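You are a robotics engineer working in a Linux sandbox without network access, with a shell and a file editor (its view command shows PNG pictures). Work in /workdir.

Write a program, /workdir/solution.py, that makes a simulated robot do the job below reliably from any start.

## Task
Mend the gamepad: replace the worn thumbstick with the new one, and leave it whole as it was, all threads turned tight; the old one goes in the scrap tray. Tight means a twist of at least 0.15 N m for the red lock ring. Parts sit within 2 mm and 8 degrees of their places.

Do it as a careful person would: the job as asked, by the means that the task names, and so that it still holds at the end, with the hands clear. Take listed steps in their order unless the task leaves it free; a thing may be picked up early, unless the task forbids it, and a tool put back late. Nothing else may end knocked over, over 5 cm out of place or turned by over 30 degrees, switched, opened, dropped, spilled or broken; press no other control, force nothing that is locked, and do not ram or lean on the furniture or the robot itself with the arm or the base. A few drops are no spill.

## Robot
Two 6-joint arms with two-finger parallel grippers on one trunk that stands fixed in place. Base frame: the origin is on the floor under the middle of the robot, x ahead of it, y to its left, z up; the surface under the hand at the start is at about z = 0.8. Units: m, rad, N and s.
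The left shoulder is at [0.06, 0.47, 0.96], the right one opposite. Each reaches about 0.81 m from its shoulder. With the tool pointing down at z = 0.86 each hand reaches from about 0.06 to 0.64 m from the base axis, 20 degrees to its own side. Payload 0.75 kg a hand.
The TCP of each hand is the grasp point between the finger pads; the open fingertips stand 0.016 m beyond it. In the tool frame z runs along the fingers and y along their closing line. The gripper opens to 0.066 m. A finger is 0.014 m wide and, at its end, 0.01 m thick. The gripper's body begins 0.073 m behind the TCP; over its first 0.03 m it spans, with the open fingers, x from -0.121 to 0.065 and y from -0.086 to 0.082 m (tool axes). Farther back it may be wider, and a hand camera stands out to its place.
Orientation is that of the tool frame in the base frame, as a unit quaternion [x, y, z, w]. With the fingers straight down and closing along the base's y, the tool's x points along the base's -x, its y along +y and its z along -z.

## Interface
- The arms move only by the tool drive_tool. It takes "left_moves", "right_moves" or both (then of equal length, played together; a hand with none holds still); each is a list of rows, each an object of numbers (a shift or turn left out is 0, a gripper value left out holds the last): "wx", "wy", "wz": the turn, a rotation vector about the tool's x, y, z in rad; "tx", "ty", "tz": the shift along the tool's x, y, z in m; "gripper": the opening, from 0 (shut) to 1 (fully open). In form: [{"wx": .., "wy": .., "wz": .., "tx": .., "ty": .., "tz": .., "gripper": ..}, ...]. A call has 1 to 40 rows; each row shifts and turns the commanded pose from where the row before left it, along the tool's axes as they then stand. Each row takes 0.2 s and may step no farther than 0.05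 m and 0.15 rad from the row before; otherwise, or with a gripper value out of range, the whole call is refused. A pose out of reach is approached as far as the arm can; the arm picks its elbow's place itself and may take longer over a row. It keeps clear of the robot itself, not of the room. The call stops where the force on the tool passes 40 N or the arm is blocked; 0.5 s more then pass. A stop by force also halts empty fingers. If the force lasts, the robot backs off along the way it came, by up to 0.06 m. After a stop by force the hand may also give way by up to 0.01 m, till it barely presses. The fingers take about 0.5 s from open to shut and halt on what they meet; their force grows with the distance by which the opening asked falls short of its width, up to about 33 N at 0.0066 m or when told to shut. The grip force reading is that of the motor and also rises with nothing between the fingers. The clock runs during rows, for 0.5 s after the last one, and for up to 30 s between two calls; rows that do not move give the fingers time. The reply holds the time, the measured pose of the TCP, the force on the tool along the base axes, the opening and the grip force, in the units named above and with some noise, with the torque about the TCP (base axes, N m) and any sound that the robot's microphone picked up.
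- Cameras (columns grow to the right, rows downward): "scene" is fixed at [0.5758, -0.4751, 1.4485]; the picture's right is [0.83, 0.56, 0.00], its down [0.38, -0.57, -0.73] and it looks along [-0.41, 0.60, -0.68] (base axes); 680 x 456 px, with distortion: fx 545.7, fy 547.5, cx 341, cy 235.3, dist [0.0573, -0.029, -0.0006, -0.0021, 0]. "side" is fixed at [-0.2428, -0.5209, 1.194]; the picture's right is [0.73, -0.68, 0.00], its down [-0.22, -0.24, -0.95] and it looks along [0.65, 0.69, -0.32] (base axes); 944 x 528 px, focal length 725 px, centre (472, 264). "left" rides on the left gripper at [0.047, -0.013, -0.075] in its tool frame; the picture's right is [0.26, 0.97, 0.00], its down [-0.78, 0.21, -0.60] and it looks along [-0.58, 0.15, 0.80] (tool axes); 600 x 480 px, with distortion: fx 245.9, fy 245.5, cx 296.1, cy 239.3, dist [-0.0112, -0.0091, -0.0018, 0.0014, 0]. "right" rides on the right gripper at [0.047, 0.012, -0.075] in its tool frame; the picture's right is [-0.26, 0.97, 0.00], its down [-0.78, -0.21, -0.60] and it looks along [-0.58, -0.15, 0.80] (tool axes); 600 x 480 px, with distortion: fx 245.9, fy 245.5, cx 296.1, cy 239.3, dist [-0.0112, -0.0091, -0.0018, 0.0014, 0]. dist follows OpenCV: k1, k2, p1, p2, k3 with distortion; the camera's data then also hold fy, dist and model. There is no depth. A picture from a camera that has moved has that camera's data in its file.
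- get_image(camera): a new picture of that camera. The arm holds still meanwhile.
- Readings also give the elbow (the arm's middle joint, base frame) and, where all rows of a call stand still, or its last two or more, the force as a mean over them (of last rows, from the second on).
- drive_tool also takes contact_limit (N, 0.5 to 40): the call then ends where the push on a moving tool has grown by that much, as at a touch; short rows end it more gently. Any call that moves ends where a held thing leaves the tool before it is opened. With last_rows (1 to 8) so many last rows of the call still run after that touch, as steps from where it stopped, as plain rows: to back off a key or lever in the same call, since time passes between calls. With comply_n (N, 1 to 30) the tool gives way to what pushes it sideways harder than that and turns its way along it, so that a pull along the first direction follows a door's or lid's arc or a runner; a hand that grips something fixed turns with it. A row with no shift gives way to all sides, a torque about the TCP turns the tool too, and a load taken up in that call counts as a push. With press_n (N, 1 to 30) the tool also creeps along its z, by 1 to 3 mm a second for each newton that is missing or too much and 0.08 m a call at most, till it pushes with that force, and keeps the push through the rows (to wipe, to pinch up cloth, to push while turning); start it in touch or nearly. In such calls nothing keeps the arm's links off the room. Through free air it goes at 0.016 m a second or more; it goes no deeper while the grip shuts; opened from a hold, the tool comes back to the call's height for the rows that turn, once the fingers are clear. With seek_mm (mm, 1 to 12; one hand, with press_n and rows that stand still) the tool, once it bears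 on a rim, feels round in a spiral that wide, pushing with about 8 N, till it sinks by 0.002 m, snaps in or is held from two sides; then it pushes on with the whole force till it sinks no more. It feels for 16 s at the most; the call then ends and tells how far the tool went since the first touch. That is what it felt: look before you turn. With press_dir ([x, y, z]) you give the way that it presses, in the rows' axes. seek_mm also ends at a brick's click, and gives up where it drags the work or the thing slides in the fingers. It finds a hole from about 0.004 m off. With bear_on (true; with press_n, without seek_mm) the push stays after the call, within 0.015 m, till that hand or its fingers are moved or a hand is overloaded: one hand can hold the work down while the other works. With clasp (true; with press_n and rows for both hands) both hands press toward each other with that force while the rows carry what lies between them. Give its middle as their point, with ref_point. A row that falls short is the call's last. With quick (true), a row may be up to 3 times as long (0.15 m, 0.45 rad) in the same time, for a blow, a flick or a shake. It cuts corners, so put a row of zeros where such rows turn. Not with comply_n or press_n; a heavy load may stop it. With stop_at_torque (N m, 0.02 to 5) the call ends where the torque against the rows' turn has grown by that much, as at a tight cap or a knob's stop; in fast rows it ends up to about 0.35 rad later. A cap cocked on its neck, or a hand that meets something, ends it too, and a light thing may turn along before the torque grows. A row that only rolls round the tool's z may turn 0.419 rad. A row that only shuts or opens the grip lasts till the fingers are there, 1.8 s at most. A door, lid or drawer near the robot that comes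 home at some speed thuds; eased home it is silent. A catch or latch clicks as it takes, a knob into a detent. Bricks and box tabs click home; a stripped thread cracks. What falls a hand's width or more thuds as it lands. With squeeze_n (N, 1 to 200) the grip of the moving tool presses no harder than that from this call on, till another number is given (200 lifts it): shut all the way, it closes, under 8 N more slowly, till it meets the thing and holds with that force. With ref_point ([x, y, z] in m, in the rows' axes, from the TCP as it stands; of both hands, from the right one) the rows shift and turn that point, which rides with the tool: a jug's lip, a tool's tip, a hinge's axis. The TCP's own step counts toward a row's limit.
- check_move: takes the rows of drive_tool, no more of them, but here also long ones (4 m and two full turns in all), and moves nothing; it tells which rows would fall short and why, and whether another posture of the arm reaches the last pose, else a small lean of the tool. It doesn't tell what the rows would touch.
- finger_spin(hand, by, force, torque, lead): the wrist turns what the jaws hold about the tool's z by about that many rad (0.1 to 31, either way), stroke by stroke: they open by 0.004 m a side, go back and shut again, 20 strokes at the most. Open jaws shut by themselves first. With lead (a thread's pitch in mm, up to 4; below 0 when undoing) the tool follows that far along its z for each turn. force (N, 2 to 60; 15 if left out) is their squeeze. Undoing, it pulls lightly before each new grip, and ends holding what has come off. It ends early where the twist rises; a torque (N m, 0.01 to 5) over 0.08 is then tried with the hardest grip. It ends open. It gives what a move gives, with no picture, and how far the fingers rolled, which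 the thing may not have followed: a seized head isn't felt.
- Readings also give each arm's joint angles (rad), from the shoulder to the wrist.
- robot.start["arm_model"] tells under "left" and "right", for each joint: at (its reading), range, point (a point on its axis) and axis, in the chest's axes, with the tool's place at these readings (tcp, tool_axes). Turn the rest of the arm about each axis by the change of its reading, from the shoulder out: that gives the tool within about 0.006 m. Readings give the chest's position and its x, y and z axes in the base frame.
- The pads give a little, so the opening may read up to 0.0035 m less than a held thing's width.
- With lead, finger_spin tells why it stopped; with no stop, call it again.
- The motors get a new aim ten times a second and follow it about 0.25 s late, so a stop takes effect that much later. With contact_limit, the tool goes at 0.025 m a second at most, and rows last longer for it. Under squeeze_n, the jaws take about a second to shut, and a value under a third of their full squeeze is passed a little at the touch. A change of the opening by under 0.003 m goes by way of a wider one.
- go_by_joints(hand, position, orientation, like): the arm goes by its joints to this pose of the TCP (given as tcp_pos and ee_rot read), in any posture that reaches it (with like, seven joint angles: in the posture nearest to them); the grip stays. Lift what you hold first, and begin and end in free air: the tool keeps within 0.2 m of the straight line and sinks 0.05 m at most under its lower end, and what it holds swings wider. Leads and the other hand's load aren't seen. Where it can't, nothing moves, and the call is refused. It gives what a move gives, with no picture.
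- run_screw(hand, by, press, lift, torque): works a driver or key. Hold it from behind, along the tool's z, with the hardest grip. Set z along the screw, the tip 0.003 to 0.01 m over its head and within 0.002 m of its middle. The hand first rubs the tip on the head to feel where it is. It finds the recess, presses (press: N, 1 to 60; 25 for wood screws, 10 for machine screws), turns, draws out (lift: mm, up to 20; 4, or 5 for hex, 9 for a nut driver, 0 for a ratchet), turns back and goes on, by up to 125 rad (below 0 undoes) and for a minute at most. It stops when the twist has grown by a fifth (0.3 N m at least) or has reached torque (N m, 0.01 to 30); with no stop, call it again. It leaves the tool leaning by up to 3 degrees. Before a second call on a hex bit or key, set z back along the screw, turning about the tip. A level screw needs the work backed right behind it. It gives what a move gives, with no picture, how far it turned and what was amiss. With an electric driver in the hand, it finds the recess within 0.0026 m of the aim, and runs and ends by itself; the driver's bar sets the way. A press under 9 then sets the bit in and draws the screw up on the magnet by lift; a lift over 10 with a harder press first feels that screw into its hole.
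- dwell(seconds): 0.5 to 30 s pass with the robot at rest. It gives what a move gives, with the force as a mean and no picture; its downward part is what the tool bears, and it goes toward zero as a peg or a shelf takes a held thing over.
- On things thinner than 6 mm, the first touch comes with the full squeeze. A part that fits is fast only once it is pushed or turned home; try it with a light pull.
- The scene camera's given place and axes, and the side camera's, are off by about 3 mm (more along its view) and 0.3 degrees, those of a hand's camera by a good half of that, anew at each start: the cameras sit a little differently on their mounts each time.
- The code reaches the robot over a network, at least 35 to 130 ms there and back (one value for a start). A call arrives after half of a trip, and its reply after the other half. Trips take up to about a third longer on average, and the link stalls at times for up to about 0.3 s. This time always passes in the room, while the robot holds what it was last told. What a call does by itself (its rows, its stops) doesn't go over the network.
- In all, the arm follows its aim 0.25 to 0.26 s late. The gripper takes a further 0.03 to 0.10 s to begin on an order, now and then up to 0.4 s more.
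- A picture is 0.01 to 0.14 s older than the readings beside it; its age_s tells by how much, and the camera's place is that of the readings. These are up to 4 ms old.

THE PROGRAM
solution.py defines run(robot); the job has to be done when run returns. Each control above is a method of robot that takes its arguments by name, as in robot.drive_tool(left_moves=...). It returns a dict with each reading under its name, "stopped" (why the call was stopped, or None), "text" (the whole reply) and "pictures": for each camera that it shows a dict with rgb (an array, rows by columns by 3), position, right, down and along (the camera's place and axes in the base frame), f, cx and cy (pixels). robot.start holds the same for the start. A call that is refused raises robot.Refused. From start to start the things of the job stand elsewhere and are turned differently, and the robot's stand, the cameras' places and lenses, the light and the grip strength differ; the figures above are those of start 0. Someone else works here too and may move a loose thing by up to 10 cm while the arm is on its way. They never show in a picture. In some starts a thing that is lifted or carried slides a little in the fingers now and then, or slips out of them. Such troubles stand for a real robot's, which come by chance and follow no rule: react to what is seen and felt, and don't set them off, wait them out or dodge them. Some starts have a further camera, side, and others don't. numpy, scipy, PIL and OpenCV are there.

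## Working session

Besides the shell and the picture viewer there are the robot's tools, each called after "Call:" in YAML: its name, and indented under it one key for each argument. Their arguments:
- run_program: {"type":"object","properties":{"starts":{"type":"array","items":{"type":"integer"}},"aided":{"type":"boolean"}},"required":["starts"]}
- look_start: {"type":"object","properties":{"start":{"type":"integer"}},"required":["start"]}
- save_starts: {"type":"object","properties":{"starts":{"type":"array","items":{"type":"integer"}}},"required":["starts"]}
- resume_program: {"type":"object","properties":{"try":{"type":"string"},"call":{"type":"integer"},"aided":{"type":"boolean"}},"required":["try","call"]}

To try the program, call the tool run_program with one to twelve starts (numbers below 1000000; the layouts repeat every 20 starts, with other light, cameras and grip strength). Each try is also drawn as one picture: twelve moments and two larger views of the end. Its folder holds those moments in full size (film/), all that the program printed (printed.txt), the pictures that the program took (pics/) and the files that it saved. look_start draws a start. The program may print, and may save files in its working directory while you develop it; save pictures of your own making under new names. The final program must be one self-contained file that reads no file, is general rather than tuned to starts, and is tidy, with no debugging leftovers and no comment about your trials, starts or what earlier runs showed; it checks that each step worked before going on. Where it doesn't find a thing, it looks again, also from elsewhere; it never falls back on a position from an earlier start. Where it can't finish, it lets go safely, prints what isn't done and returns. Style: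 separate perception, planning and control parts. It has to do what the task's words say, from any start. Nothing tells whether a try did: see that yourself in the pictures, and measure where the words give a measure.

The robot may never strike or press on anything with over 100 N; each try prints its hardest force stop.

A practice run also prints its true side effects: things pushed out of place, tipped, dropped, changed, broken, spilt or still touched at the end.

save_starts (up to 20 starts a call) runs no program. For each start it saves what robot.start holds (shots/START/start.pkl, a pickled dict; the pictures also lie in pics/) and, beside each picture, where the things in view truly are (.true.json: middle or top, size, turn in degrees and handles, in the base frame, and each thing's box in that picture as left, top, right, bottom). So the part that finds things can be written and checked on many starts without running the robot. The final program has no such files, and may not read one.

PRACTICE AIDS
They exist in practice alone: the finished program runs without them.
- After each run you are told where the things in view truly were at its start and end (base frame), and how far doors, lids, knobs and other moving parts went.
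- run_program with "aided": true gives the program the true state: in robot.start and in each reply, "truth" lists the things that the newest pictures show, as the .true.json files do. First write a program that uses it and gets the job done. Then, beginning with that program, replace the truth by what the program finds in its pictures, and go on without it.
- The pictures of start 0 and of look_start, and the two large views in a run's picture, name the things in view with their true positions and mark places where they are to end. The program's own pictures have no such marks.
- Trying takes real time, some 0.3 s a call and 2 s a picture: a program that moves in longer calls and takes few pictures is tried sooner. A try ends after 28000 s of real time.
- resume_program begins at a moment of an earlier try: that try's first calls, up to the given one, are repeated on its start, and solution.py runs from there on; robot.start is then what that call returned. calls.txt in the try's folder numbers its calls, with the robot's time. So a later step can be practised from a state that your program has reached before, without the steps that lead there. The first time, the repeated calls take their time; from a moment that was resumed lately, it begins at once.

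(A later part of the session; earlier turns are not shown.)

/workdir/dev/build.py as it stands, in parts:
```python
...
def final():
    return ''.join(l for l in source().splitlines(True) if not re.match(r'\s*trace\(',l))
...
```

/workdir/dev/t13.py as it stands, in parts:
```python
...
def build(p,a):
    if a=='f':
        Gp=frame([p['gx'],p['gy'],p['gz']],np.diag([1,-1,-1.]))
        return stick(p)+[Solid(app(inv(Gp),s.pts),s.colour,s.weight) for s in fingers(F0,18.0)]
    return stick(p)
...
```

```bash
cd /workdir; cat src/c_perception.py
```

```text
# ======================================================================================
# Perception
# ======================================================================================

Edges = namedtuple("Edges", "points pixels normals steps weights")
Fit = namedtuple("Fit", "pose quality count")
CLEAR_FIT, SURE_FIT = 0.45, 0.55      # the share of an outline that is found in a fit that counts, and in one beyond doubt


class View:
    """An undistorted picture and its camera's pose. Bodies are (solids, pose) pairs."""

    def __init__(self, picture, pose, gains=1.0):
        self.focal = np.array([picture["f"], picture.get("fy", picture["f"])], float)
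        self.centre = np.array([picture["cx"], picture["cy"]], float)
        self.size = np.array(picture["rgb"].shape[1::-1])
        lens = np.diag(np.r_[self.focal, 1])
        lens[:2, 2] = self.centre
        maps = cv2.initUndistortRectifyMap(lens, np.array(picture.get("dist", np.zeros(5)), float), None, lens,
                                           tuple(map(int, self.size)), cv2.CV_32FC1)
        self.rgb = cv2.remap(np.ascontiguousarray(picture["rgb"]), *maps, cv2.INTER_CUBIC, borderMode=cv2.BORDER_REPLICATE)
        source = np.dstack(maps)
        self.valid = ((source > 2) & (source < self.size - 3)).all(-1).astype(np.uint8)
        self.clear = self.valid.copy()
        self.pose, self.fingers = pose, []
        self.develop(gains)

    def develop(self, gains):
        self.gains, self.image = gains, tone(self.rgb * np.float32(gains))
        self.soft = cv2.GaussianBlur(self.image, (0, 0), 1.5)

    def balance(self):
        """Evens out exposure and colour cast, so that the table about the gamepad gets the colour WOOD."""
        points = lattice(np.arange(-110, 200, 4), np.arange(-280, 300, 4), [0]).reshape(-1, 3)
        colours = self.sample(self.rgb, self.pixels(points[self.shows(points)]))
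        tones = tone(colours)
        woody = colours[(tones[:, 0] > 90) & (tones[:, 2] > 10) & (abs(tones[:, 1] - 0.4 * tones[:, 2]) < 0.8 * tones[:, 2])]
        if len(woody) > 150:
            self.develop(np.array(WOOD) / np.median(woody, 0))

    def add_fingers(self, bodies):
        """Takes note of the fingers, given in the camera's frame, that hide part of the picture."""
        self.fingers = bodies
        self.clear = self.valid & ~self.silhouette([(solids, self.pose @ pose) for solids, pose in bodies], 3)

    def project(self, local):
        return local[..., :2] / np.maximum(local[..., 2:], 1.0) * self.focal + self.centre

    def pixels(self, points):
        return self.project(place(inv(self.pose), points))

    def rays(self, pixels):
        return np.concatenate([(pixels - self.centre) / self.focal, np.ones(pixels.shape[:-1] + (1,))], -1)

    @staticmethod
    def sample(layer, pixels):
        """A layer's values at any array of pixels; zero outside the picture."""
        flat = np.clip(pixels, -9999, 9999).astype(np.float32).reshape(-1, 2)
        rows = np.pad(flat, ((0, -len(flat) % 1024), (0, 0))).reshape(-1, 1024, 2)
        values = cv2.remap(layer, rows, None, cv2.INTER_LINEAR).reshape((-1,) + layer.shape[2:])
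        return values[:len(flat)].reshape(pixels.shape[:-1] + layer.shape[2:])

    def shows(self, points):
        return self.sample(self.clear, self.pixels(points)) > 0

    def silhouette(self, bodies, margin=0):
        mask = np.zeros_like(self.valid)
        for solids, pose in bodies:
            for solid in solids:
                local = place(inv(self.pose) @ pose, solid.points)
                if (local[:, 2] > 5).sum() > 2:
                    hull = cv2.convexHull(self.project(local[local[:, 2] > 5]).round().astype(np.int32))
                    cv2.fillConvexPoly(mask, hull, 1)
        return cv2.dilate(mask, np.ones((2 * margin + 1,) * 2, np.uint8))

    def cast(self, bodies, pixels, fingers=()):
        """For each pixel the depth, the colour and the running number of the nearest solid."""
        rays = self.rays(pixels)
        depth, label = np.full(len(rays), np.inf), np.full(len(rays), -1)
        colour = np.tile(tone(WOOD), (len(rays), 1))
        local = [(solids, inv(self.pose) @ pose) for solids, pose in bodies] + list(fingers)
        for number, (solid, pose) in enumerate((solid, pose) for solids, pose in local for solid in solids):
            corners = self.project(place(pose, solid.points))
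            near = np.flatnonzero(((pixels >= corners.min(0)) & (pixels <= corners.max(0))).all(1))
            if len(near):
                met = solid.depth(-pose[:3, 3] @ pose[:3, :3], rays[near] @ pose[:3, :3])
                front = met < depth[near]
                depth[near[front]], label[near[front]], colour[near[front]] = met[front], number, solid.colour
        return depth, colour, label


def outline(view, solids, pose, others):
    """Points on the visible outlines of the solids, with the step in colour expected across each."""
    seen_as, found = inv(view.pose) @ pose, []
    for number, solid in enumerate(solids):
        for loop, outward in solid.loops if solid.weight else ():
            local = place(seen_as, loop)
            if local[:, 2].min() < 5:
                continue
            corners = view.project(local)
            start = cv2.convexHull(corners.astype(np.float32), returnPoints=False)[:, 0]
            end = np.roll(start, -1)
            sides = corners[end] - corners[start]
            run = np.r_[0, np.cumsum(norm(sides, axis=1) + 1e-9)]
            count = int(np.clip(run[-1] / 3, 8, 1000))
            side, share = np.divmod(np.interp((np.arange(count) + 0.5) * run[-1] / count, run, np.arange(len(run))), 1)
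            side = side.astype(int)
            first, last = start[side], end[side]
            share = share * local[first, 2] / (share * local[first, 2] + (1 - share) * local[last, 2])
            points = loop[first] + share[:, None] * (loop[last] - loop[first])
            normals = outward * sides[side, ::-1] * (1, -1) / np.diff(run)[side, None]
            found.append(np.c_[points, normals, np.full(count, number), np.full(count, solid.weight)])
    found = np.vstack(found) if found else np.zeros((0, 7))
    local = place(seen_as, found[:, :3])
    pixels, normals, count = view.project(local), found[:, 3:5], len(found)
    if not count:
        return Edges(*np.zeros((5, 0, 3)))
    depth, colour, label = view.cast([(solids, pose), *others],
                                     np.vstack([pixels - 0.7 * normals, pixels + 1.5 * normals]), view.fingers)
    steps = colour[count:] - colour[:count]
    keep = (label[:count] == found[:, 5]) & (depth[count:] > local[:, 2] - 3) & (norm(np.nan_to_num(steps), axis=1) > 40)
    keep &= view.sample(view.valid, pixels) > 0
    return Edges(found[keep, :3], pixels[keep], normals[keep], steps[keep], found[keep, 6])


def match(view, edges, reach):
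    """Where the picture has each expected edge, within reach pixels, and how clear it is there."""
    offsets = np.arange(-reach - 1, reach + 1.01, 0.5)
    across = edges.pixels[:, None] + offsets[:, None] * edges.normals[:, None]
    along = 0.7 * edges.normals[:, None, ::-1] * (1, -1)
    contrast = norm(edges.steps, axis=1, keepdims=True)
    colours = (view.sample(view.image, across + along) + view.sample(view.image, across - along)) / 2
    profile = (colours * edges.steps[:, None]).sum(-1) / contrast ** 2
    slope = (profile[:, 3:] + profile[:, 2:-1] - profile[:, 1:-2] - profile[:, :-3]) / 2
    before, here, after, at = slope[:, :-2], slope[:, 1:-1], slope[:, 2:], offsets[2:-3] + 0.25
    score = (np.minimum(here, 0.5) * np.exp(-0.5 * (at / reach) ** 2) + 0.01 * here) * (here >= np.maximum(before, after))
    best = np.arange(len(score)), score.argmax(1)
    bend = np.minimum(before[best] - 2 * here[best] + after[best], -1e-6)
    offset = at[best[1]] + 0.5 * np.clip(0.5 * (before[best] - after[best]) / bend, -0.5, 0.5)
    clarity = np.clip((here[best] - 0.05) / 0.1, 0, 1) * (score[best] > 0)
    return edges.pixels + offset[:, None] * edges.normals, clarity


def fit(views, solids, pose, spread, others=(), pivot=None, reach=6):
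    """Moves a thing until its outlines lie on the edges in the views.

    spread holds how far it is likely to shift along and to turn about the axes of pivot. The
    result is the pose as the last view sees it; the other cameras may be off by a millimetre.
    """
    pivot = pose if pivot is None else pivot
    stiffness = 1 / np.r_[spread, np.ones(3 * len(views) - 3), np.full(3, 1e-3)] ** 2
    state = np.zeros(len(stiffness))

    def moved(number):
        return frame(state[6 + 3 * number:9 + 3 * number]) @ pivot @ twist(state) @ inv(pivot) @ pose

    for width in (reach, (reach + 2) / 2, (reach + 6) / 4, 2, 2):
        found = [(n, view, outline(view, solids, moved(n), others)) for n, view in enumerate(views)]
        found = [(n, view, edges, *match(view, edges, width)) for n, view, edges in found if len(edges.points) > 5]
        if not found:
            return Fit(pose, 0.0, 0)
        for round_ in range(5):
            hessian, pull, hits = np.diag(stiffness), -stiffness * state, []
            for n, view, edges, targets, clarity in found:
                local = place(inv(view.pose) @ moved(n), edges.points)
                miss = ((targets - view.project(local)) * edges.normals).sum(1)
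                gain = edges.normals * view.focal / local[:, 2:]
                gain = np.c_[gain, -(gain * local[:, :2]).sum(1) / local[:, 2]] @ view.pose[:3, :3].T
                lever = place(frame(-state[:3]) @ twist(state) @ inv(pivot) @ pose, edges.points)
                slopes = np.zeros((len(miss), len(state)))
                slopes[:, :3], slopes[:, 6 + 3 * n:9 + 3 * n] = gain @ pivot[:3, :3], gain
                slopes[:, 3:6] = np.cross(lever, slopes[:, :3])
                weights = clarity * edges.weights / (1 + (miss / max(0.5, 0.6 * width / (1 + round_))) ** 2)
                hessian += (slopes.T * weights) @ slopes
                pull += (slopes.T * weights) @ miss
                hits.append(clarity * (abs(miss) < 1))
            state += np.linalg.solve(hessian, pull)
    hits = np.concatenate(hits)
    return Fit(moved(len(views) - 1), hits.mean(), len(hits))


def settle_fit(views, solids, pose, spread, others=(), pivot=None, reach=8):
    """A rough fit followed by a close one."""
    rough = fit(views, solids, pose, spread, others, pivot, reach)
    return fit(views, solids, rough.pose, spread, others, pivot, 3)


def likeness(image, colour):
    """How much each pixel looks like a colour, from 0 to 1; strong colours may be paler or deeper."""
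    wanted = tone(colour)
    strength = norm(wanted[1:])
    if strength < 20:
        return np.exp(-0.5 * (((image[..., 0] - wanted[0]) / 70) ** 2 + (norm(image[..., 1:], axis=-1) / 35) ** 2))
    along = image[..., 1:] @ wanted[1:] / strength
    aside = image[..., 1:] @ (wanted[2], -wanted[1]) / strength
    return np.clip(along / strength / 0.4 - 0.7, 0, 1) * np.exp(-0.5 * (np.arctan2(aside, along) / 0.3) ** 2)


def lettering(image):
    """Which pixels belong to thin dark strokes on white."""
    paper = cv2.morphologyEx(image, cv2.MORPH_CLOSE, np.ones((9, 9), np.uint8))
    return (paper[..., 0] > 230) & (paper[..., 0] - image[..., 0] > 70) & (norm(image[..., 1:], axis=-1) < 20)


def spots(views, cue, grid):
    """The places in an x, y, z grid where the views agree on a patch of a cue's colour, the best first."""
    total, seen = np.zeros(grid.shape[:3]), np.zeros(grid.shape[:3])
    for view in views:
        pixels = view.pixels(grid)
        layer = likeness(view.soft, cue.colour) if cue.colour else 3 * lettering(view.image)
        total += view.sample(np.float32(layer * view.clear), pixels)
        seen += view.sample(view.clear, pixels)
    size = cue.radius / norm(grid[1, 0, 0] - grid[0, 0, 0])
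    mean = total / (seen + 0.5)
    score = ndimage.gaussian_filter(mean, (size / 2, size / 2, 0)) - ndimage.gaussian_filter(mean, (size * 1.5, size * 1.5, 0))
    peaks = (score == ndimage.maximum_filter(score, (int(2 * size), int(2 * size), 99))) & (score > 0.03)
    return grid[peaks][np.argsort(-score[peaks])]


def resemblance(view, solids, pose, shifts, others):
    """The correlation between the picture and the thing, for each shift of its pose."""
    corners = view.pixels(place(pose, np.vstack([solid.points for solid in solids])))
    low, high = corners.min(0), corners.max(0)
    pixels = (low + (high - low) * lattice(*[np.linspace(-0.1, 1.1, 16)] * 2)).reshape(-1, 2)
    depth, colour, label = view.cast([(solids, pose), *others], pixels)
    own = (label >= 0) & (label < len(solids))
    if own.sum() < 20:
        return np.zeros(len(shifts))
    apart, nearest = ndimage.distance_transform_edt(~own.reshape(16, 16), return_indices=True)
    keep = (apart.ravel() <= 2) & np.isfinite(colour[:, 0])
    points = place(view.pose, view.rays(pixels) * depth.reshape(16, 16)[tuple(nearest)].reshape(-1, 1))
    pixels = view.pixels(points[keep] + shifts[:, None])
    weight = view.sample(view.clear, pixels)[..., None].astype(np.float32)
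    telling = np.sqrt(colour[keep].std(0) + 1)
    pair = [(layer - (layer * weight).sum(1, keepdims=True) / (weight.sum(1, keepdims=True) + 1e-6)) * weight * telling
            for layer in (view.sample(view.soft, pixels), colour[keep][None])]
    scale = np.sqrt((pair[0] ** 2).sum((1, 2)) * (pair[1] ** 2).sum((1, 2))) + 1e-6
    return (pair[0] * pair[1]).sum((1, 2)) / scale * np.minimum(1, weight.mean((1, 2)) / 0.7)


def scan(views, thing, spot, stances, span, step, others):
    """For each stance the score and the pose of the thing's best match within span of a spot, the best first."""
    shifts = lattice(*[step * np.arange(-(reach // step), reach // step + 1) for reach in span]).reshape(-1, 3)
    found = []
    for stance in stances:
        pose = frame(spot, stance[:3, :3]) @ frame(-thing.cue.mark)
        scores = np.mean([resemblance(view, thing.solids, pose, shifts, others) for view in views], 0)
        scores -= place(pose, thing.points)[:, 2].min() + shifts[:, 2] < min(0, spot[2]) - 5
        found.append((scores.max(), frame(shifts[scores.argmax()]) @ pose))
    return sorted(found, key=lambda match: -match[0])


def search(views, thing, spot, stances, span, others=()):
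    """Yields a thing's matches near a spot, refined: the best first, and each turned unlike those before."""
    step, tried = min(9.0, span[0] / 2, thing.cue.radius / 2.5), []
    spins = turn(Z, np.arange(-12, 13, 4) * DEG if len(thing.cue.stances) > 1 else np.zeros(1))
    for score, pose in scan(views, thing, spot, stances, span, step, others):
        if all(norm(untwist(inv(pose) @ earlier)[3:]) > 0.55 for earlier in tried):
            tried.append(pose)
            for finer in (step, step / 2):
                score, pose = scan(views, thing, place(pose, thing.cue.mark), spins @ pose,
                                   np.minimum(span, 3.01 * finer), finer, others)[0]
            yield score, pose


def best_views(views, point, radius, count):
    """Up to count views that show most of a ball about a point, the sharpest last."""
    around = point + radius * lattice(*[(-1, 0, 1)] * 3).reshape(-1, 3)
    return sorted((view for view in views if view.shows(around).mean() > 0.75),
                  key=lambda view: view.focal[0] / norm(view.pose[:3, 3] - point))[-count:]


def find(views, thing, centre, reach, others, guesses=()):
    """Looks for a thing at the guessed poses and within reach of a point of the table; returns its pose, or None."""
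    cue = thing.cue
    wide = reach + 3 * cue.radius
    grid = lattice(*[np.arange(c - wide, c + wide, cue.radius / 4) for c in centre[:2]], cue.levels)
    patches = [spot for spot in spots(views, cue, grid) if abs(spot[:2] - centre[:2]).max() < reach + cue.radius]
    leads = [(place(pose, cue.mark), [pose]) for pose in guesses] + [(spot, cue.stances) for spot in patches[:6]]
    spread = (4, 4, 3, 0.15, 0.15, 0.3) if len(cue.levels) > 1 else (6, 6, 0.3, 0.002, 0.002, 0.3)
    best, least = None, 0.0
    for spot, stances in leads:
        showing = best_views(views, spot, cue.radius, 6)
        for score, pose in islice(search(showing, thing, spot, stances, cue.span, others), 9 if showing else 0):
            if score < 0.4:
                break
            found = settle_fit(showing, thing.solids, pose, spread, others, frame(place(pose, thing.middle)), 4 + cue.radius / 5)
            trace("note", "find", thing.name, score, found.quality, found.pose, found.count)
            if score + found.quality > least and found.quality > SURE_FIT and found.count > min(4 * cue.radius, 100):
                best, least = found.pose, score + found.quality
                if least > 1.22 and found.quality > 0.63:
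                    return best
    return best


def refit(view, thing, spread, pivot, others):
    """Follows a thing that is still about where it was; it may have tipped about the pivot's y."""
    found = settle_fit([view], thing.solids, thing.pose, spread, others, pivot)
    if found.quality < SURE_FIT:
        tipped = pivot @ turn(Y, spread[4] * np.arange(-4, 5)) @ inv(pivot) @ thing.pose
        pose = next(search([view], thing, place(thing.pose, thing.cue.mark), tipped, (9, 9, 6), others))[1]
        found = max(found, settle_fit([view], thing.solids, pose, spread, others, pivot), key=lambda one: one.quality)
    for shift in 6 * np.vstack([np.eye(3), -np.eye(3)]):
        if found.quality < CLEAR_FIT:
            other = settle_fit([view], thing.solids, frame(shift) @ thing.pose, spread, others, pivot, 12)
            found = other if other.quality > SURE_FIT else found
    trace("note", "  fit", thing.name, found.quality, found.count, found.pose, untwist(inv(thing.pose) @ found.pose) * np.repeat([1, 57.3], 3))
    return found.pose if found.quality > CLEAR_FIT and found.count > 25 else None


def bare_table(views, floor):
    """Which points of the table some view shows as bare wood."""
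    bare = np.zeros(floor.shape[:2], bool)
    for view in views:
        wood = np.uint8((norm(view.soft[..., 1:] - tone(WOOD)[1:], axis=-1) < 13) & (view.soft[..., 0] > 110))
        bare |= view.sample(cv2.morphologyEx(wood, cv2.MORPH_OPEN, np.ones((5, 5), np.uint8)) * view.clear, view.pixels(floor)) > 0
    return bare


def dull_area(view, tray):
    """How many square millimetres of the tray's inside show something darker than its lettering, and not orange."""
    points = place(tray.pose, lattice(np.arange(-31, 32), np.arange(-33, 34), [TRAY_HEIGHT / 2]).reshape(-1, 3))
    colours = view.sample(view.image, view.pixels(points[view.shows(points)]))
    return np.sum((likeness(colours, ORANGE) < 0.2) & (colours[:, 0] < 220))
```

```bash
cd /workdir; cat src/f_bench.py; cat dev/build.py
```

```text
# ======================================================================================
# Keeping track of the table
# ======================================================================================

TABLE_HEIGHT = 800.0
# From where each hand surveys the table: a point, the camera's bearing and elevation, the distance.
STATIONS = {
    "left": [((0, 80, 0), 90, 70, 230), ((0, 40, 0), 180, 70, 270), ((30, 40, 0), 0, 75, 270), ((10, -30, 0), -90, 70, 190)],
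    "right": [((0, -40, 0), -120, 60, 190), ((0, -150, 0), 180, 70, 270), ((0, -170, 0), -90, 75, 240), ((0, -130, 0), 0, 75, 270)]}


class Bench:
    """What is known of the things on the table, and the looking that keeps it true."""

    def __init__(self, rig):
        self.rig = rig
        self.cover, self.ring, self.worn, self.new = make_parts()
        self.pad, self.tray, self.block, self.card = make_furniture(self.cover)
        self.fixture = fixture_solids(), np.eye(4)
        self.mounted, self.loose = [self.worn, self.ring, self.cover], [self.card, self.tray, self.new, self.block]

    def bodies(self, without=None):
        known = [self.pad] + [thing for thing in self.loose if not thing.lost]
        return [self.fixture] + [thing.body for thing in known if thing is not without]

    def furnish(self, without=None):
        """Brings the room up to date. The gamepad goes in a little low, since fingers work right over it."""
        bodies = [thing.body for thing in self.loose if not (thing.lost or thing is without or self.rig.holder(thing))]
        self.rig.room.furnish([self.fixture, (self.pad.solids, raised(self.pad.pose, -4)), *bodies])

    def mount(self, part):
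        """From now on a part counts as a piece of the gamepad, and its click no longer matters."""
        self.rig.heard = ""
        self.loose.remove(part)
        self.mounted.append(part)
        self.assemble()

    def unmount(self, part):
        if part in self.mounted:
            self.mounted.remove(part)
            self.loose.append(part)
            part.pose, part.lost = self.pad.pose @ part.seat, False
            self.assemble()

    def assemble(self):
        self.pad.solids = shell_solids() + inner_solids() + [solid for part in self.mounted for solid in part.seated_solids()]

    def offset(self, part):
        """A part's distance from the axis of its seat, its height over the seat and its tilt."""
        local = inv(self.pad.pose @ part.seat) @ part.pose
        shift = place(local, part.middle) - part.middle
        return norm(shift[:2]), shift[2], slant(local)

    def is_at_seat(self, part):
        aside, height, tilt = self.offset(part)
        return aside < 5 and height < 10 and tilt < 15 * DEG

    def rests_at_seat(self, part):
        return part.seat is not None and not part.lost and not self.rig.holder(part) and self.is_at_seat(part)

    # ---- the first look round

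    def first_pictures(self):
        """The pictures of the start and, if those won't do, new ones with the arms out of the way."""
        pictures = self.rig.robot.start["pictures"]
        names = [name for name in ("scene", "side", "left", "right") if name in pictures]
        yield from (pictures[name] for name in names)
        for arm in self.rig.arms:
            arm.park()
        yield from (self.rig.robot.get_image(camera=name)["pictures"][name] for name in names)

    def locate_pad(self):
        """Finds the gamepad and lays the world frame under it; returns the view that showed it."""
        pad = self.pad
        for picture in self.first_pictures():
            view = View(picture, camera_pose(picture))
            pose = next(search([view], pad, np.array([400, 60, TABLE_HEIGHT]), pad.cue.stances, pad.cue.span))[1]
            found = fit([view], pad.solids, pose, (10, 10, 3, 0.01, 0.01, 0.2))
            if found.quality > 0.5:
                base = inv(frame(found.pose[:3, 3]) @ turn(Z, heading(found.pose)))
                for arm in self.rig.arms:
                    arm.linkage.base = base
                view.pose, pad.lost = base @ view.pose, False
                return view
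        raise Trouble("the gamepad was not found")

    def calibrate(self, arm):
        """Looks at the gamepad from the arm's stations to learn where the arm truly is; returns the views."""
        pad, shots, sightings = self.pad, [], []
        for station in STATIONS[arm.side]:
            view, pose = self.look(arm, *station), np.eye(4)
            if len(sightings) < 2:
                pose = next(search([view], pad, np.zeros(3), turn(Z, np.array([-0.12, 0, 0.12])), (48, 48, 0)))[1]
            found = settle_fit([view], pad.solids, pose, (15, 15, 15, 0.1, 0.1, 0.1), reach=10)
            shots.append((view, arm.q))
            if found.quality > CLEAR_FIT:
                sightings.append((arm.q, inv(found.pose) @ arm.pose))
                arm.linkage.calibrate(sightings)
                trace("note", arm.side, "pad", found.quality, untwist(found.pose) * np.repeat([1, 1e3], 3))
        if len(sightings) < 2:
            raise Trouble(f"the {arm.side} hand did not see the gamepad")
        for view, q in shots:
            view.pose = arm.linkage.pose(q) @ arm.mount
            view.balance()
        arm.gains = np.median([view.gains * np.ones(3) for view, q in shots], 0)
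        return [view for view, q in shots]

    def discover_all(self, views):
        """Looks for each loose thing in the views; one that another hid gets a second chance."""
        for thing in 2 * self.loose:
            plugged = thing is self.block and not self.new.lost and slant(self.new.pose) < 0.1 and self.new.pose[Z, 3] > 2
            under_stick = frame(self.new.pose[:3, 3] * (1, 1, 0)) @ turn(Z, heading(self.new.pose))
            if thing.lost:
                self.discover(views, thing, np.zeros(3), 330, [under_stick] * bool(plugged))
        return not any(thing.lost for thing in self.loose)

    def look_round(self):
        first = self.locate_pad()
        first.balance()
        views = [first] + self.calibrate(self.rig.right) + self.calibrate(self.rig.left)
        self.assemble()
        if not self.discover_all(views):
            views += self.tour()
            self.discover_all(views)
        for thing in (self.tray, self.new):
            if thing.lost:
                raise Trouble(f"the {thing.name} was not found")
        room = self.rig.room
        room.chart(bare_table(views, room.floor), self.bodies(), room.TALL if self.card.lost else room.SHORT)
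        self.furnish()

    # ---- keeping track

    def approach(self, arm, point, bearing, elevation, distance):
        """Brings a hand's camera to where it sees a point from about the given direction."""
        self.rig.other(arm).park()
        if not arm.thing:
            arm.set_opening(FULL_OPENING)
        extra = np.repeat([0, 30, 60, 100], len(tool_poses(point)))
        poses = np.tile(tool_poses(point), (4, 1, 1)) @ frame(-(distance + extra)[:, None] * UP)
        toward = place(poses, arm.mount[:3, 3]) - point
        wish = place(turn(Z, bearing * DEG) @ turn(Y, -elevation * DEG), (1, 0, 0))
        off = np.arccos(np.clip(toward @ wish / norm(toward, axis=1), -1, 1))
        arm.travel(poses[arm.choose(poses, 2 * off + extra / 60, arm.opening, 10)])

    def look(self, arm, *station):
        self.approach(arm, *station)
        return arm.photograph()

    def tour(self):
        """Views of the whole table from other places than the first ones."""
        return [self.look(arm, point, bearing + 45, elevation, distance - 40)
                for arm in self.rig.arms for point, bearing, elevation, distance in STATIONS[arm.side]]

    def nearest(self, point):
        """The arm whose shoulder is nearest to a point."""
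        return min(self.rig.arms, key=lambda arm: norm(place(arm.linkage.base, arm.linkage.root[:3, 3]) - point))

    def discover(self, views, thing, centre, reach, guesses=()):
        pose = find(views, thing, centre, reach, self.bodies(thing), guesses)
        if pose is not None:
            reversed_ = thing is self.cover and pose[:3, X] @ thing.pose[:3, X] < 0
            thing.pose, thing.lost = pose @ turn(Z, np.pi * reversed_), False
        return pose is not None

    def seek(self, thing):
        """Looks for a lost thing about its last place, then all over the table."""
        centre = thing.pose[:3, 3] * (1, 1, 0)
        over_seat = thing.seat is not None and self.offset(thing)[0] < 15
        guesses = [thing.pose] + ([raised(self.pad.pose @ thing.seat, 2)] if over_seat else [])
        views = [self.look(self.nearest(centre), centre, bearing, 65, 140) for bearing in (90, 180, -90)]
        if not (self.discover(views, thing, centre, 140, guesses) or self.discover(views + self.tour(), thing, np.zeros(3), 330)):
            raise Trouble(f"the {thing.name} was not found")
        self.furnish()

    def sight(self, arm, *things):
        """Takes a picture and finds in it anew what the hand holds and the given things."""
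        if arm.slipped:
            raise Trouble(f"the {arm.thing.name} has slipped out of the fingers")
        view = arm.photograph()
        if arm.thing:
            arm.thing.pose = arm.pose @ arm.held
            pose = refit(view, arm.thing, (3, 1, 3, 0.03, 0.12, 0.06), arm.pose @ frame(FINGERTIP), self.bodies(arm.thing))
            if pose is not None:
                arm.thing.pose, arm.held = pose, inv(arm.pose) @ pose
        for thing in things:
            spread = (3, 3, 2, 0.02, 0.02, 0.06) if thing in (self.pad, self.tray) else (3, 3, 2, 0.04, 0.04, 0.15)
            pose = refit(view, thing, spread, frame(place(thing.pose, thing.middle)), self.bodies(thing))
            if pose is None:
                thing.lost = True
                raise Trouble(f"the {thing.name} is not seen where it was")
            riders = [part for part in self.loose if thing is self.pad and self.rests_at_seat(part)]
            for part in riders:
                part.pose = pose @ inv(thing.pose) @ part.pose
            thing.pose = pose
        return view

    def tray_is_filled(self):
        """Looks into the scrap tray, if need be from a second side."""
        centre = self.tray.pose[:3, 3]
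        arm = self.nearest(centre)
        for bearing in (180, 90):
            self.approach(arm, centre, bearing, 80, 130)
            area = dull_area(self.sight(arm, self.tray), self.tray)
            trace("note", "tray area", area)
            if area > 120:
                return True
        return False
import glob,re,sys,os
def source():
    return '\n\n'.join(open(f).read().strip()+'\n' for f in sorted(glob.glob('/workdir/src/[a-h]_*.py')))
def final():
    return ''.join(l for l in source().splitlines(True) if not re.match(r'\s*trace\(',l))
if __name__=='__main__':
    mode=sys.argv[1] if len(sys.argv)>1 else 'dev'
    open('/workdir/dev/prog.py','w').write(source()+'\n\ndef trace(*a,**k): pass\n')
    if mode=='final': open('/workdir/solution.py','w').write(final())
    if mode=='dev': open('/workdir/solution.py','w').write(source()+'\n\n'+open('/workdir/dev/hooks.py').read().replace('#OPTIONS',' ; '.join(sys.argv[2:])))
    if mode=='exp': open('/workdir/solution.py','w').write(source()+'\n\n'+open(sys.argv[2]).read()+'\n\n'+open('/workdir/dev/hooks.py').read().replace('#OPTIONS',' ; '.join(sys.argv[3:])))
```

```bash
cd /workdir/dev; cat > lint.py <<'E'
import ast,sys,re,build,collections
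s=build.final(); t=ast.parse(s); L=s.splitlines()
print(len(L),'lines; over 120:',sum(len(l)>120 for l in L),'over 130:',sum(len(l)>130 for l in L))
words=collections.Counter(re.findall(r'[A-Za-z_]\w*',s))
for n in ast.walk(t):
    if isinstance(n,(ast.FunctionDef,ast.ClassDef)) and words[n.name]<2 and not n.name.startswith('__'): print('unused def',n.name)
    if isinstance(n,ast.FunctionDef):
        st={x.id for x in ast.walk(n) if isinstance(x,ast.Name) and isinstance(x.ctx,ast.Store)}|{a.arg for a in n.args.args}
        ld={x.id for x in ast.walk(n) if isinstance(x,ast.Name) and isinstance(x.ctx,ast.Load)}
        u=st-ld-{'_','self'}
        if u: print('unused local',n.name,u)
    if isinstance(n,ast.Attribute) and isinstance(n.ctx,ast.Store) and words[n.attr]<2: print('unused attr',n.attr)
for n in t.body:
    if isinstance(n,ast.Assign):
        for x in ast.walk(n):
            if isinstance(x,ast.Name) and isinstance(x.ctx,ast.Store) and words[x.id]<2: print('unused const',x.id)
    if isinstance(n,(ast.Import,ast.ImportFrom)):
        for a in n.names:
            if words[a.asname or a.name]<2: print('unused import',a.name)
if len(sys.argv)>1:
    for i,l in enumerate(L):
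        if len(l)>int(sys.argv[1]): print(i+1,len(l),l.strip()[:70])
E
python lint.py 128; cat ed.py
```

```text
2029 lines; over 120: 40 over 130: 6
602 129 found = settle_fit(showing, thing.solids, pose, spread, others, frame(
629 131 bare |= view.sample(cv2.morphologyEx(wood, cv2.MORPH_OPEN, np.ones((5,
916 140 LEADS = 1e-3 * np.array([[-3, -28.5, -15.5, -2.5, -1.5, -2.5], [3, -1.
958 129 pose = frame(1e3 * np.array(reply[self.side + "_tcp_pos"]), Rotation.f
1027 130 path += np.linspace(0, 1, len(path) + 1)[1:, None] ** 2 * force * self
1249 129 count = int(max(abs(goal - self.q).max() / 0.125, norm(pose[:3, 3] - s
1306 132 "right": [((0, -40, 0), -120, 60, 190), ((0, -150, 0), 180, 70, 270), 
1468 130 if not (self.discover(views, thing, centre, 140, guesses) or self.disc
1525 135 COVER_RIM_GRIPS = rim_grips([turn(Z, end) @ frame((*WELL, 0)) @ turn(Z
1527 137 RING_GRIPS = joined(upright_grips(2 * RING_RADIUS, circle(12), 3.0), l
1745 142 onward[open_] = np.minimum(onward[open_], at_seat + arm.rating(places[
def sub(name,a,b,n=1):
    import glob
    p=glob.glob(f'/workdir/src/{name}_*.py')[0]; s=open(p).read()
    assert s.count(a)>=1,(name,a[:60]); assert n==0 or s.count(a)==n,(name,s.count(a),a[:60])
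    open(p,'w').write(s.replace(a,b))
```

```bash
cd /workdir/dev; python - <<'E'
import build
for i,l in enumerate(build.final().splitlines()):
    if len(l)>120: print(len(l),l)
E
```

```text
122         edge = [(radius - 5.71 * (1 - np.cos(a)), PAD_TOP - 5.71 * (1 - np.sin(a))) for a in np.linspace(0, np.pi / 2, 5)]
125     return (Thing("cover", cover_solids(), cover, PAD_TOP * UP), Thing("lock ring", ring_solids(), ring, (*WELL, RING_SEAT)),
127             Thing("repair card", card_solids(), Cue(np.array([-20, 0, 50]), None, 60, [50], turn(Z, circle(24)), (27, 27, 0))))
123 CLEAR_FIT, SURE_FIT = 0.45, 0.55      # the share of an outline that is found in a fit that counts, and in one beyond doubt
123         self.rgb = cv2.remap(np.ascontiguousarray(picture["rgb"]), *maps, cv2.INTER_CUBIC, borderMode=cv2.BORDER_REPLICATE)
125         woody = colours[(tones[:, 0] > 90) & (tones[:, 2] > 10) & (abs(tones[:, 1] - 0.4 * tones[:, 2]) < 0.8 * tones[:, 2])]
121     keep = (label[:count] == found[:, 5]) & (depth[count:] > local[:, 2] - 3) & (norm(np.nan_to_num(steps), axis=1) > 40)
122     score = (np.minimum(here, 0.5) * np.exp(-0.5 * (at / reach) ** 2) + 0.01 * here) * (here >= np.maximum(before, after))
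127     score = ndimage.gaussian_filter(mean, (size / 2, size / 2, 0)) - ndimage.gaussian_filter(mean, (size * 1.5, size * 1.5, 0))
129             found = settle_fit(showing, thing.solids, pose, spread, others, frame(place(pose, thing.middle)), 4 + cue.radius / 5)
131         bare |= view.sample(cv2.morphologyEx(wood, cv2.MORPH_OPEN, np.ones((5, 5), np.uint8)) * view.clear, view.pixels(floor)) > 0
126         return np.stack([links[..., j, :3, Y] if j in (1, 2, 4) else self.sense * links[..., j, :3, Z] for j in range(6)], -2)
123         bend = np.arccos(np.clip(((wrist ** 2).sum(-1) - upper ** 2 - self.fore ** 2) / (2 * upper * self.fore), -1, 0.99))
121         q = np.stack([self.sense * swing, pitch, bend + crook, self.sense * np.arctan2(rest[..., 1, 2], rest[..., 0, 2]),
122         off_stand = norm(np.maximum(0, place(self.read_pose(q), HAND_BALLS)[..., ::2] - STAND_EDGE), axis=-1) > HAND_RADII
123 Grips = namedtuple("Grips", "poses costs width")     # tool poses in a thing's own frame, and what lies between the fingers
125     return Grips(aims @ turn(Z, spin) @ turn(Y, lean) @ DOWN @ frame(beyond * UP - FINGERTIP), cost + 0.5 * abs(lean), width)
124     return joined(*[pinches._replace(poses=hole @ frame((0, radius - RIM_WIDTH / 2, 0)) @ pinches.poses) for hole in holes])
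140 LEADS = 1e-3 * np.array([[-3, -28.5, -15.5, -2.5, -1.5, -2.5], [3, -1.5, 1.5, 2.5, 6.5, 2.5]])   # of the aim over a joint moving either way
129         pose = frame(1e3 * np.array(reply[self.side + "_tcp_pos"]), Rotation.from_quat(reply[self.side + "_ee_rot"]).as_matrix())
130             path += np.linspace(0, 1, len(path) + 1)[1:, None] ** 2 * force * self.linkage.jacobian(path[-1])[2] / JOINT_STIFFNESS
122         """The tip's way for each millimetre of rise by the shoulder alone. One joint's way is surer than a plumb line."""
123         """Turns on in small steps until the torque is over the wanted one twice running; tells whether it came to that."""
122         """Costs of poses for a lack of room; infinite where it falls short of the least by more than the rig's leeway."""
122             costs[open_[first:first + 200]] += self.tightness(poses[open_[first:first + 200]], opening, least, alone=True)
122             totals = costs[chunk] + self.detour(poses[chunk], start) + self.tightness(poses[chunk], opening, least, alone)
129         count = int(max(abs(goal - self.q).max() / 0.125, norm(pose[:3, 3] - self.pose[:3, 3]) / (20 if self.thing else 35))) + 2
125     "left": [((0, 80, 0), 90, 70, 230), ((0, 40, 0), 180, 70, 270), ((30, 40, 0), 0, 75, 270), ((10, -30, 0), -90, 70, 190)],
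132     "right": [((0, -40, 0), -120, 60, 190), ((0, -150, 0), 180, 70, 270), ((0, -170, 0), -90, 75, 240), ((0, -130, 0), 0, 75, 270)]}
126         self.pad.solids = shell_solids() + inner_solids() + [solid for part in self.mounted for solid in part.seated_solids()]
122             plugged = thing is self.block and not self.new.lost and slant(self.new.pose) < 0.1 and self.new.pose[Z, 3] > 2
130         if not (self.discover(views, thing, centre, 140, guesses) or self.discover(views + self.tour(), thing, np.zeros(3), 330)):
123             pose = refit(view, arm.thing, (3, 1, 3, 0.03, 0.12, 0.06), arm.pose @ frame(FINGERTIP), self.bodies(arm.thing))
126 BODY_GRIPS = leaning_grips(STICK_WIDTH, circle(4), STICK_LEANS, 17.0, 0.0, 0.0, lift=3.7)     # these stay over the well's rim
135 COVER_RIM_GRIPS = rim_grips([turn(Z, end) @ frame((*WELL, 0)) @ turn(Z, way * DEG) for end in circle(2) for way in range(-90, 91, 45)],
137 RING_GRIPS = joined(upright_grips(2 * RING_RADIUS, circle(12), 3.0), leaning_grips(2 * RING_RADIUS, circle(12), (20, 38), 5.8, 2.5, 2.0))
123         """The arm, the set of grips and the number in it that best suit both where a thing is and the places it may go to.
123         surcharges holds for each arm a further cost of its grips. Only to move a thing aside may the fingers brush others.
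142             onward[open_] = np.minimum(onward[open_], at_seat + arm.rating(places[open_] @ grip, opening, 2, ceiling=onward[open_] - at_seat))
125         self.take_hold(arm, stick, self.turning_grip(stick, circle(4), self.bench.offset(stick)[1] + 30, angle), STICK_WIDTH)
```

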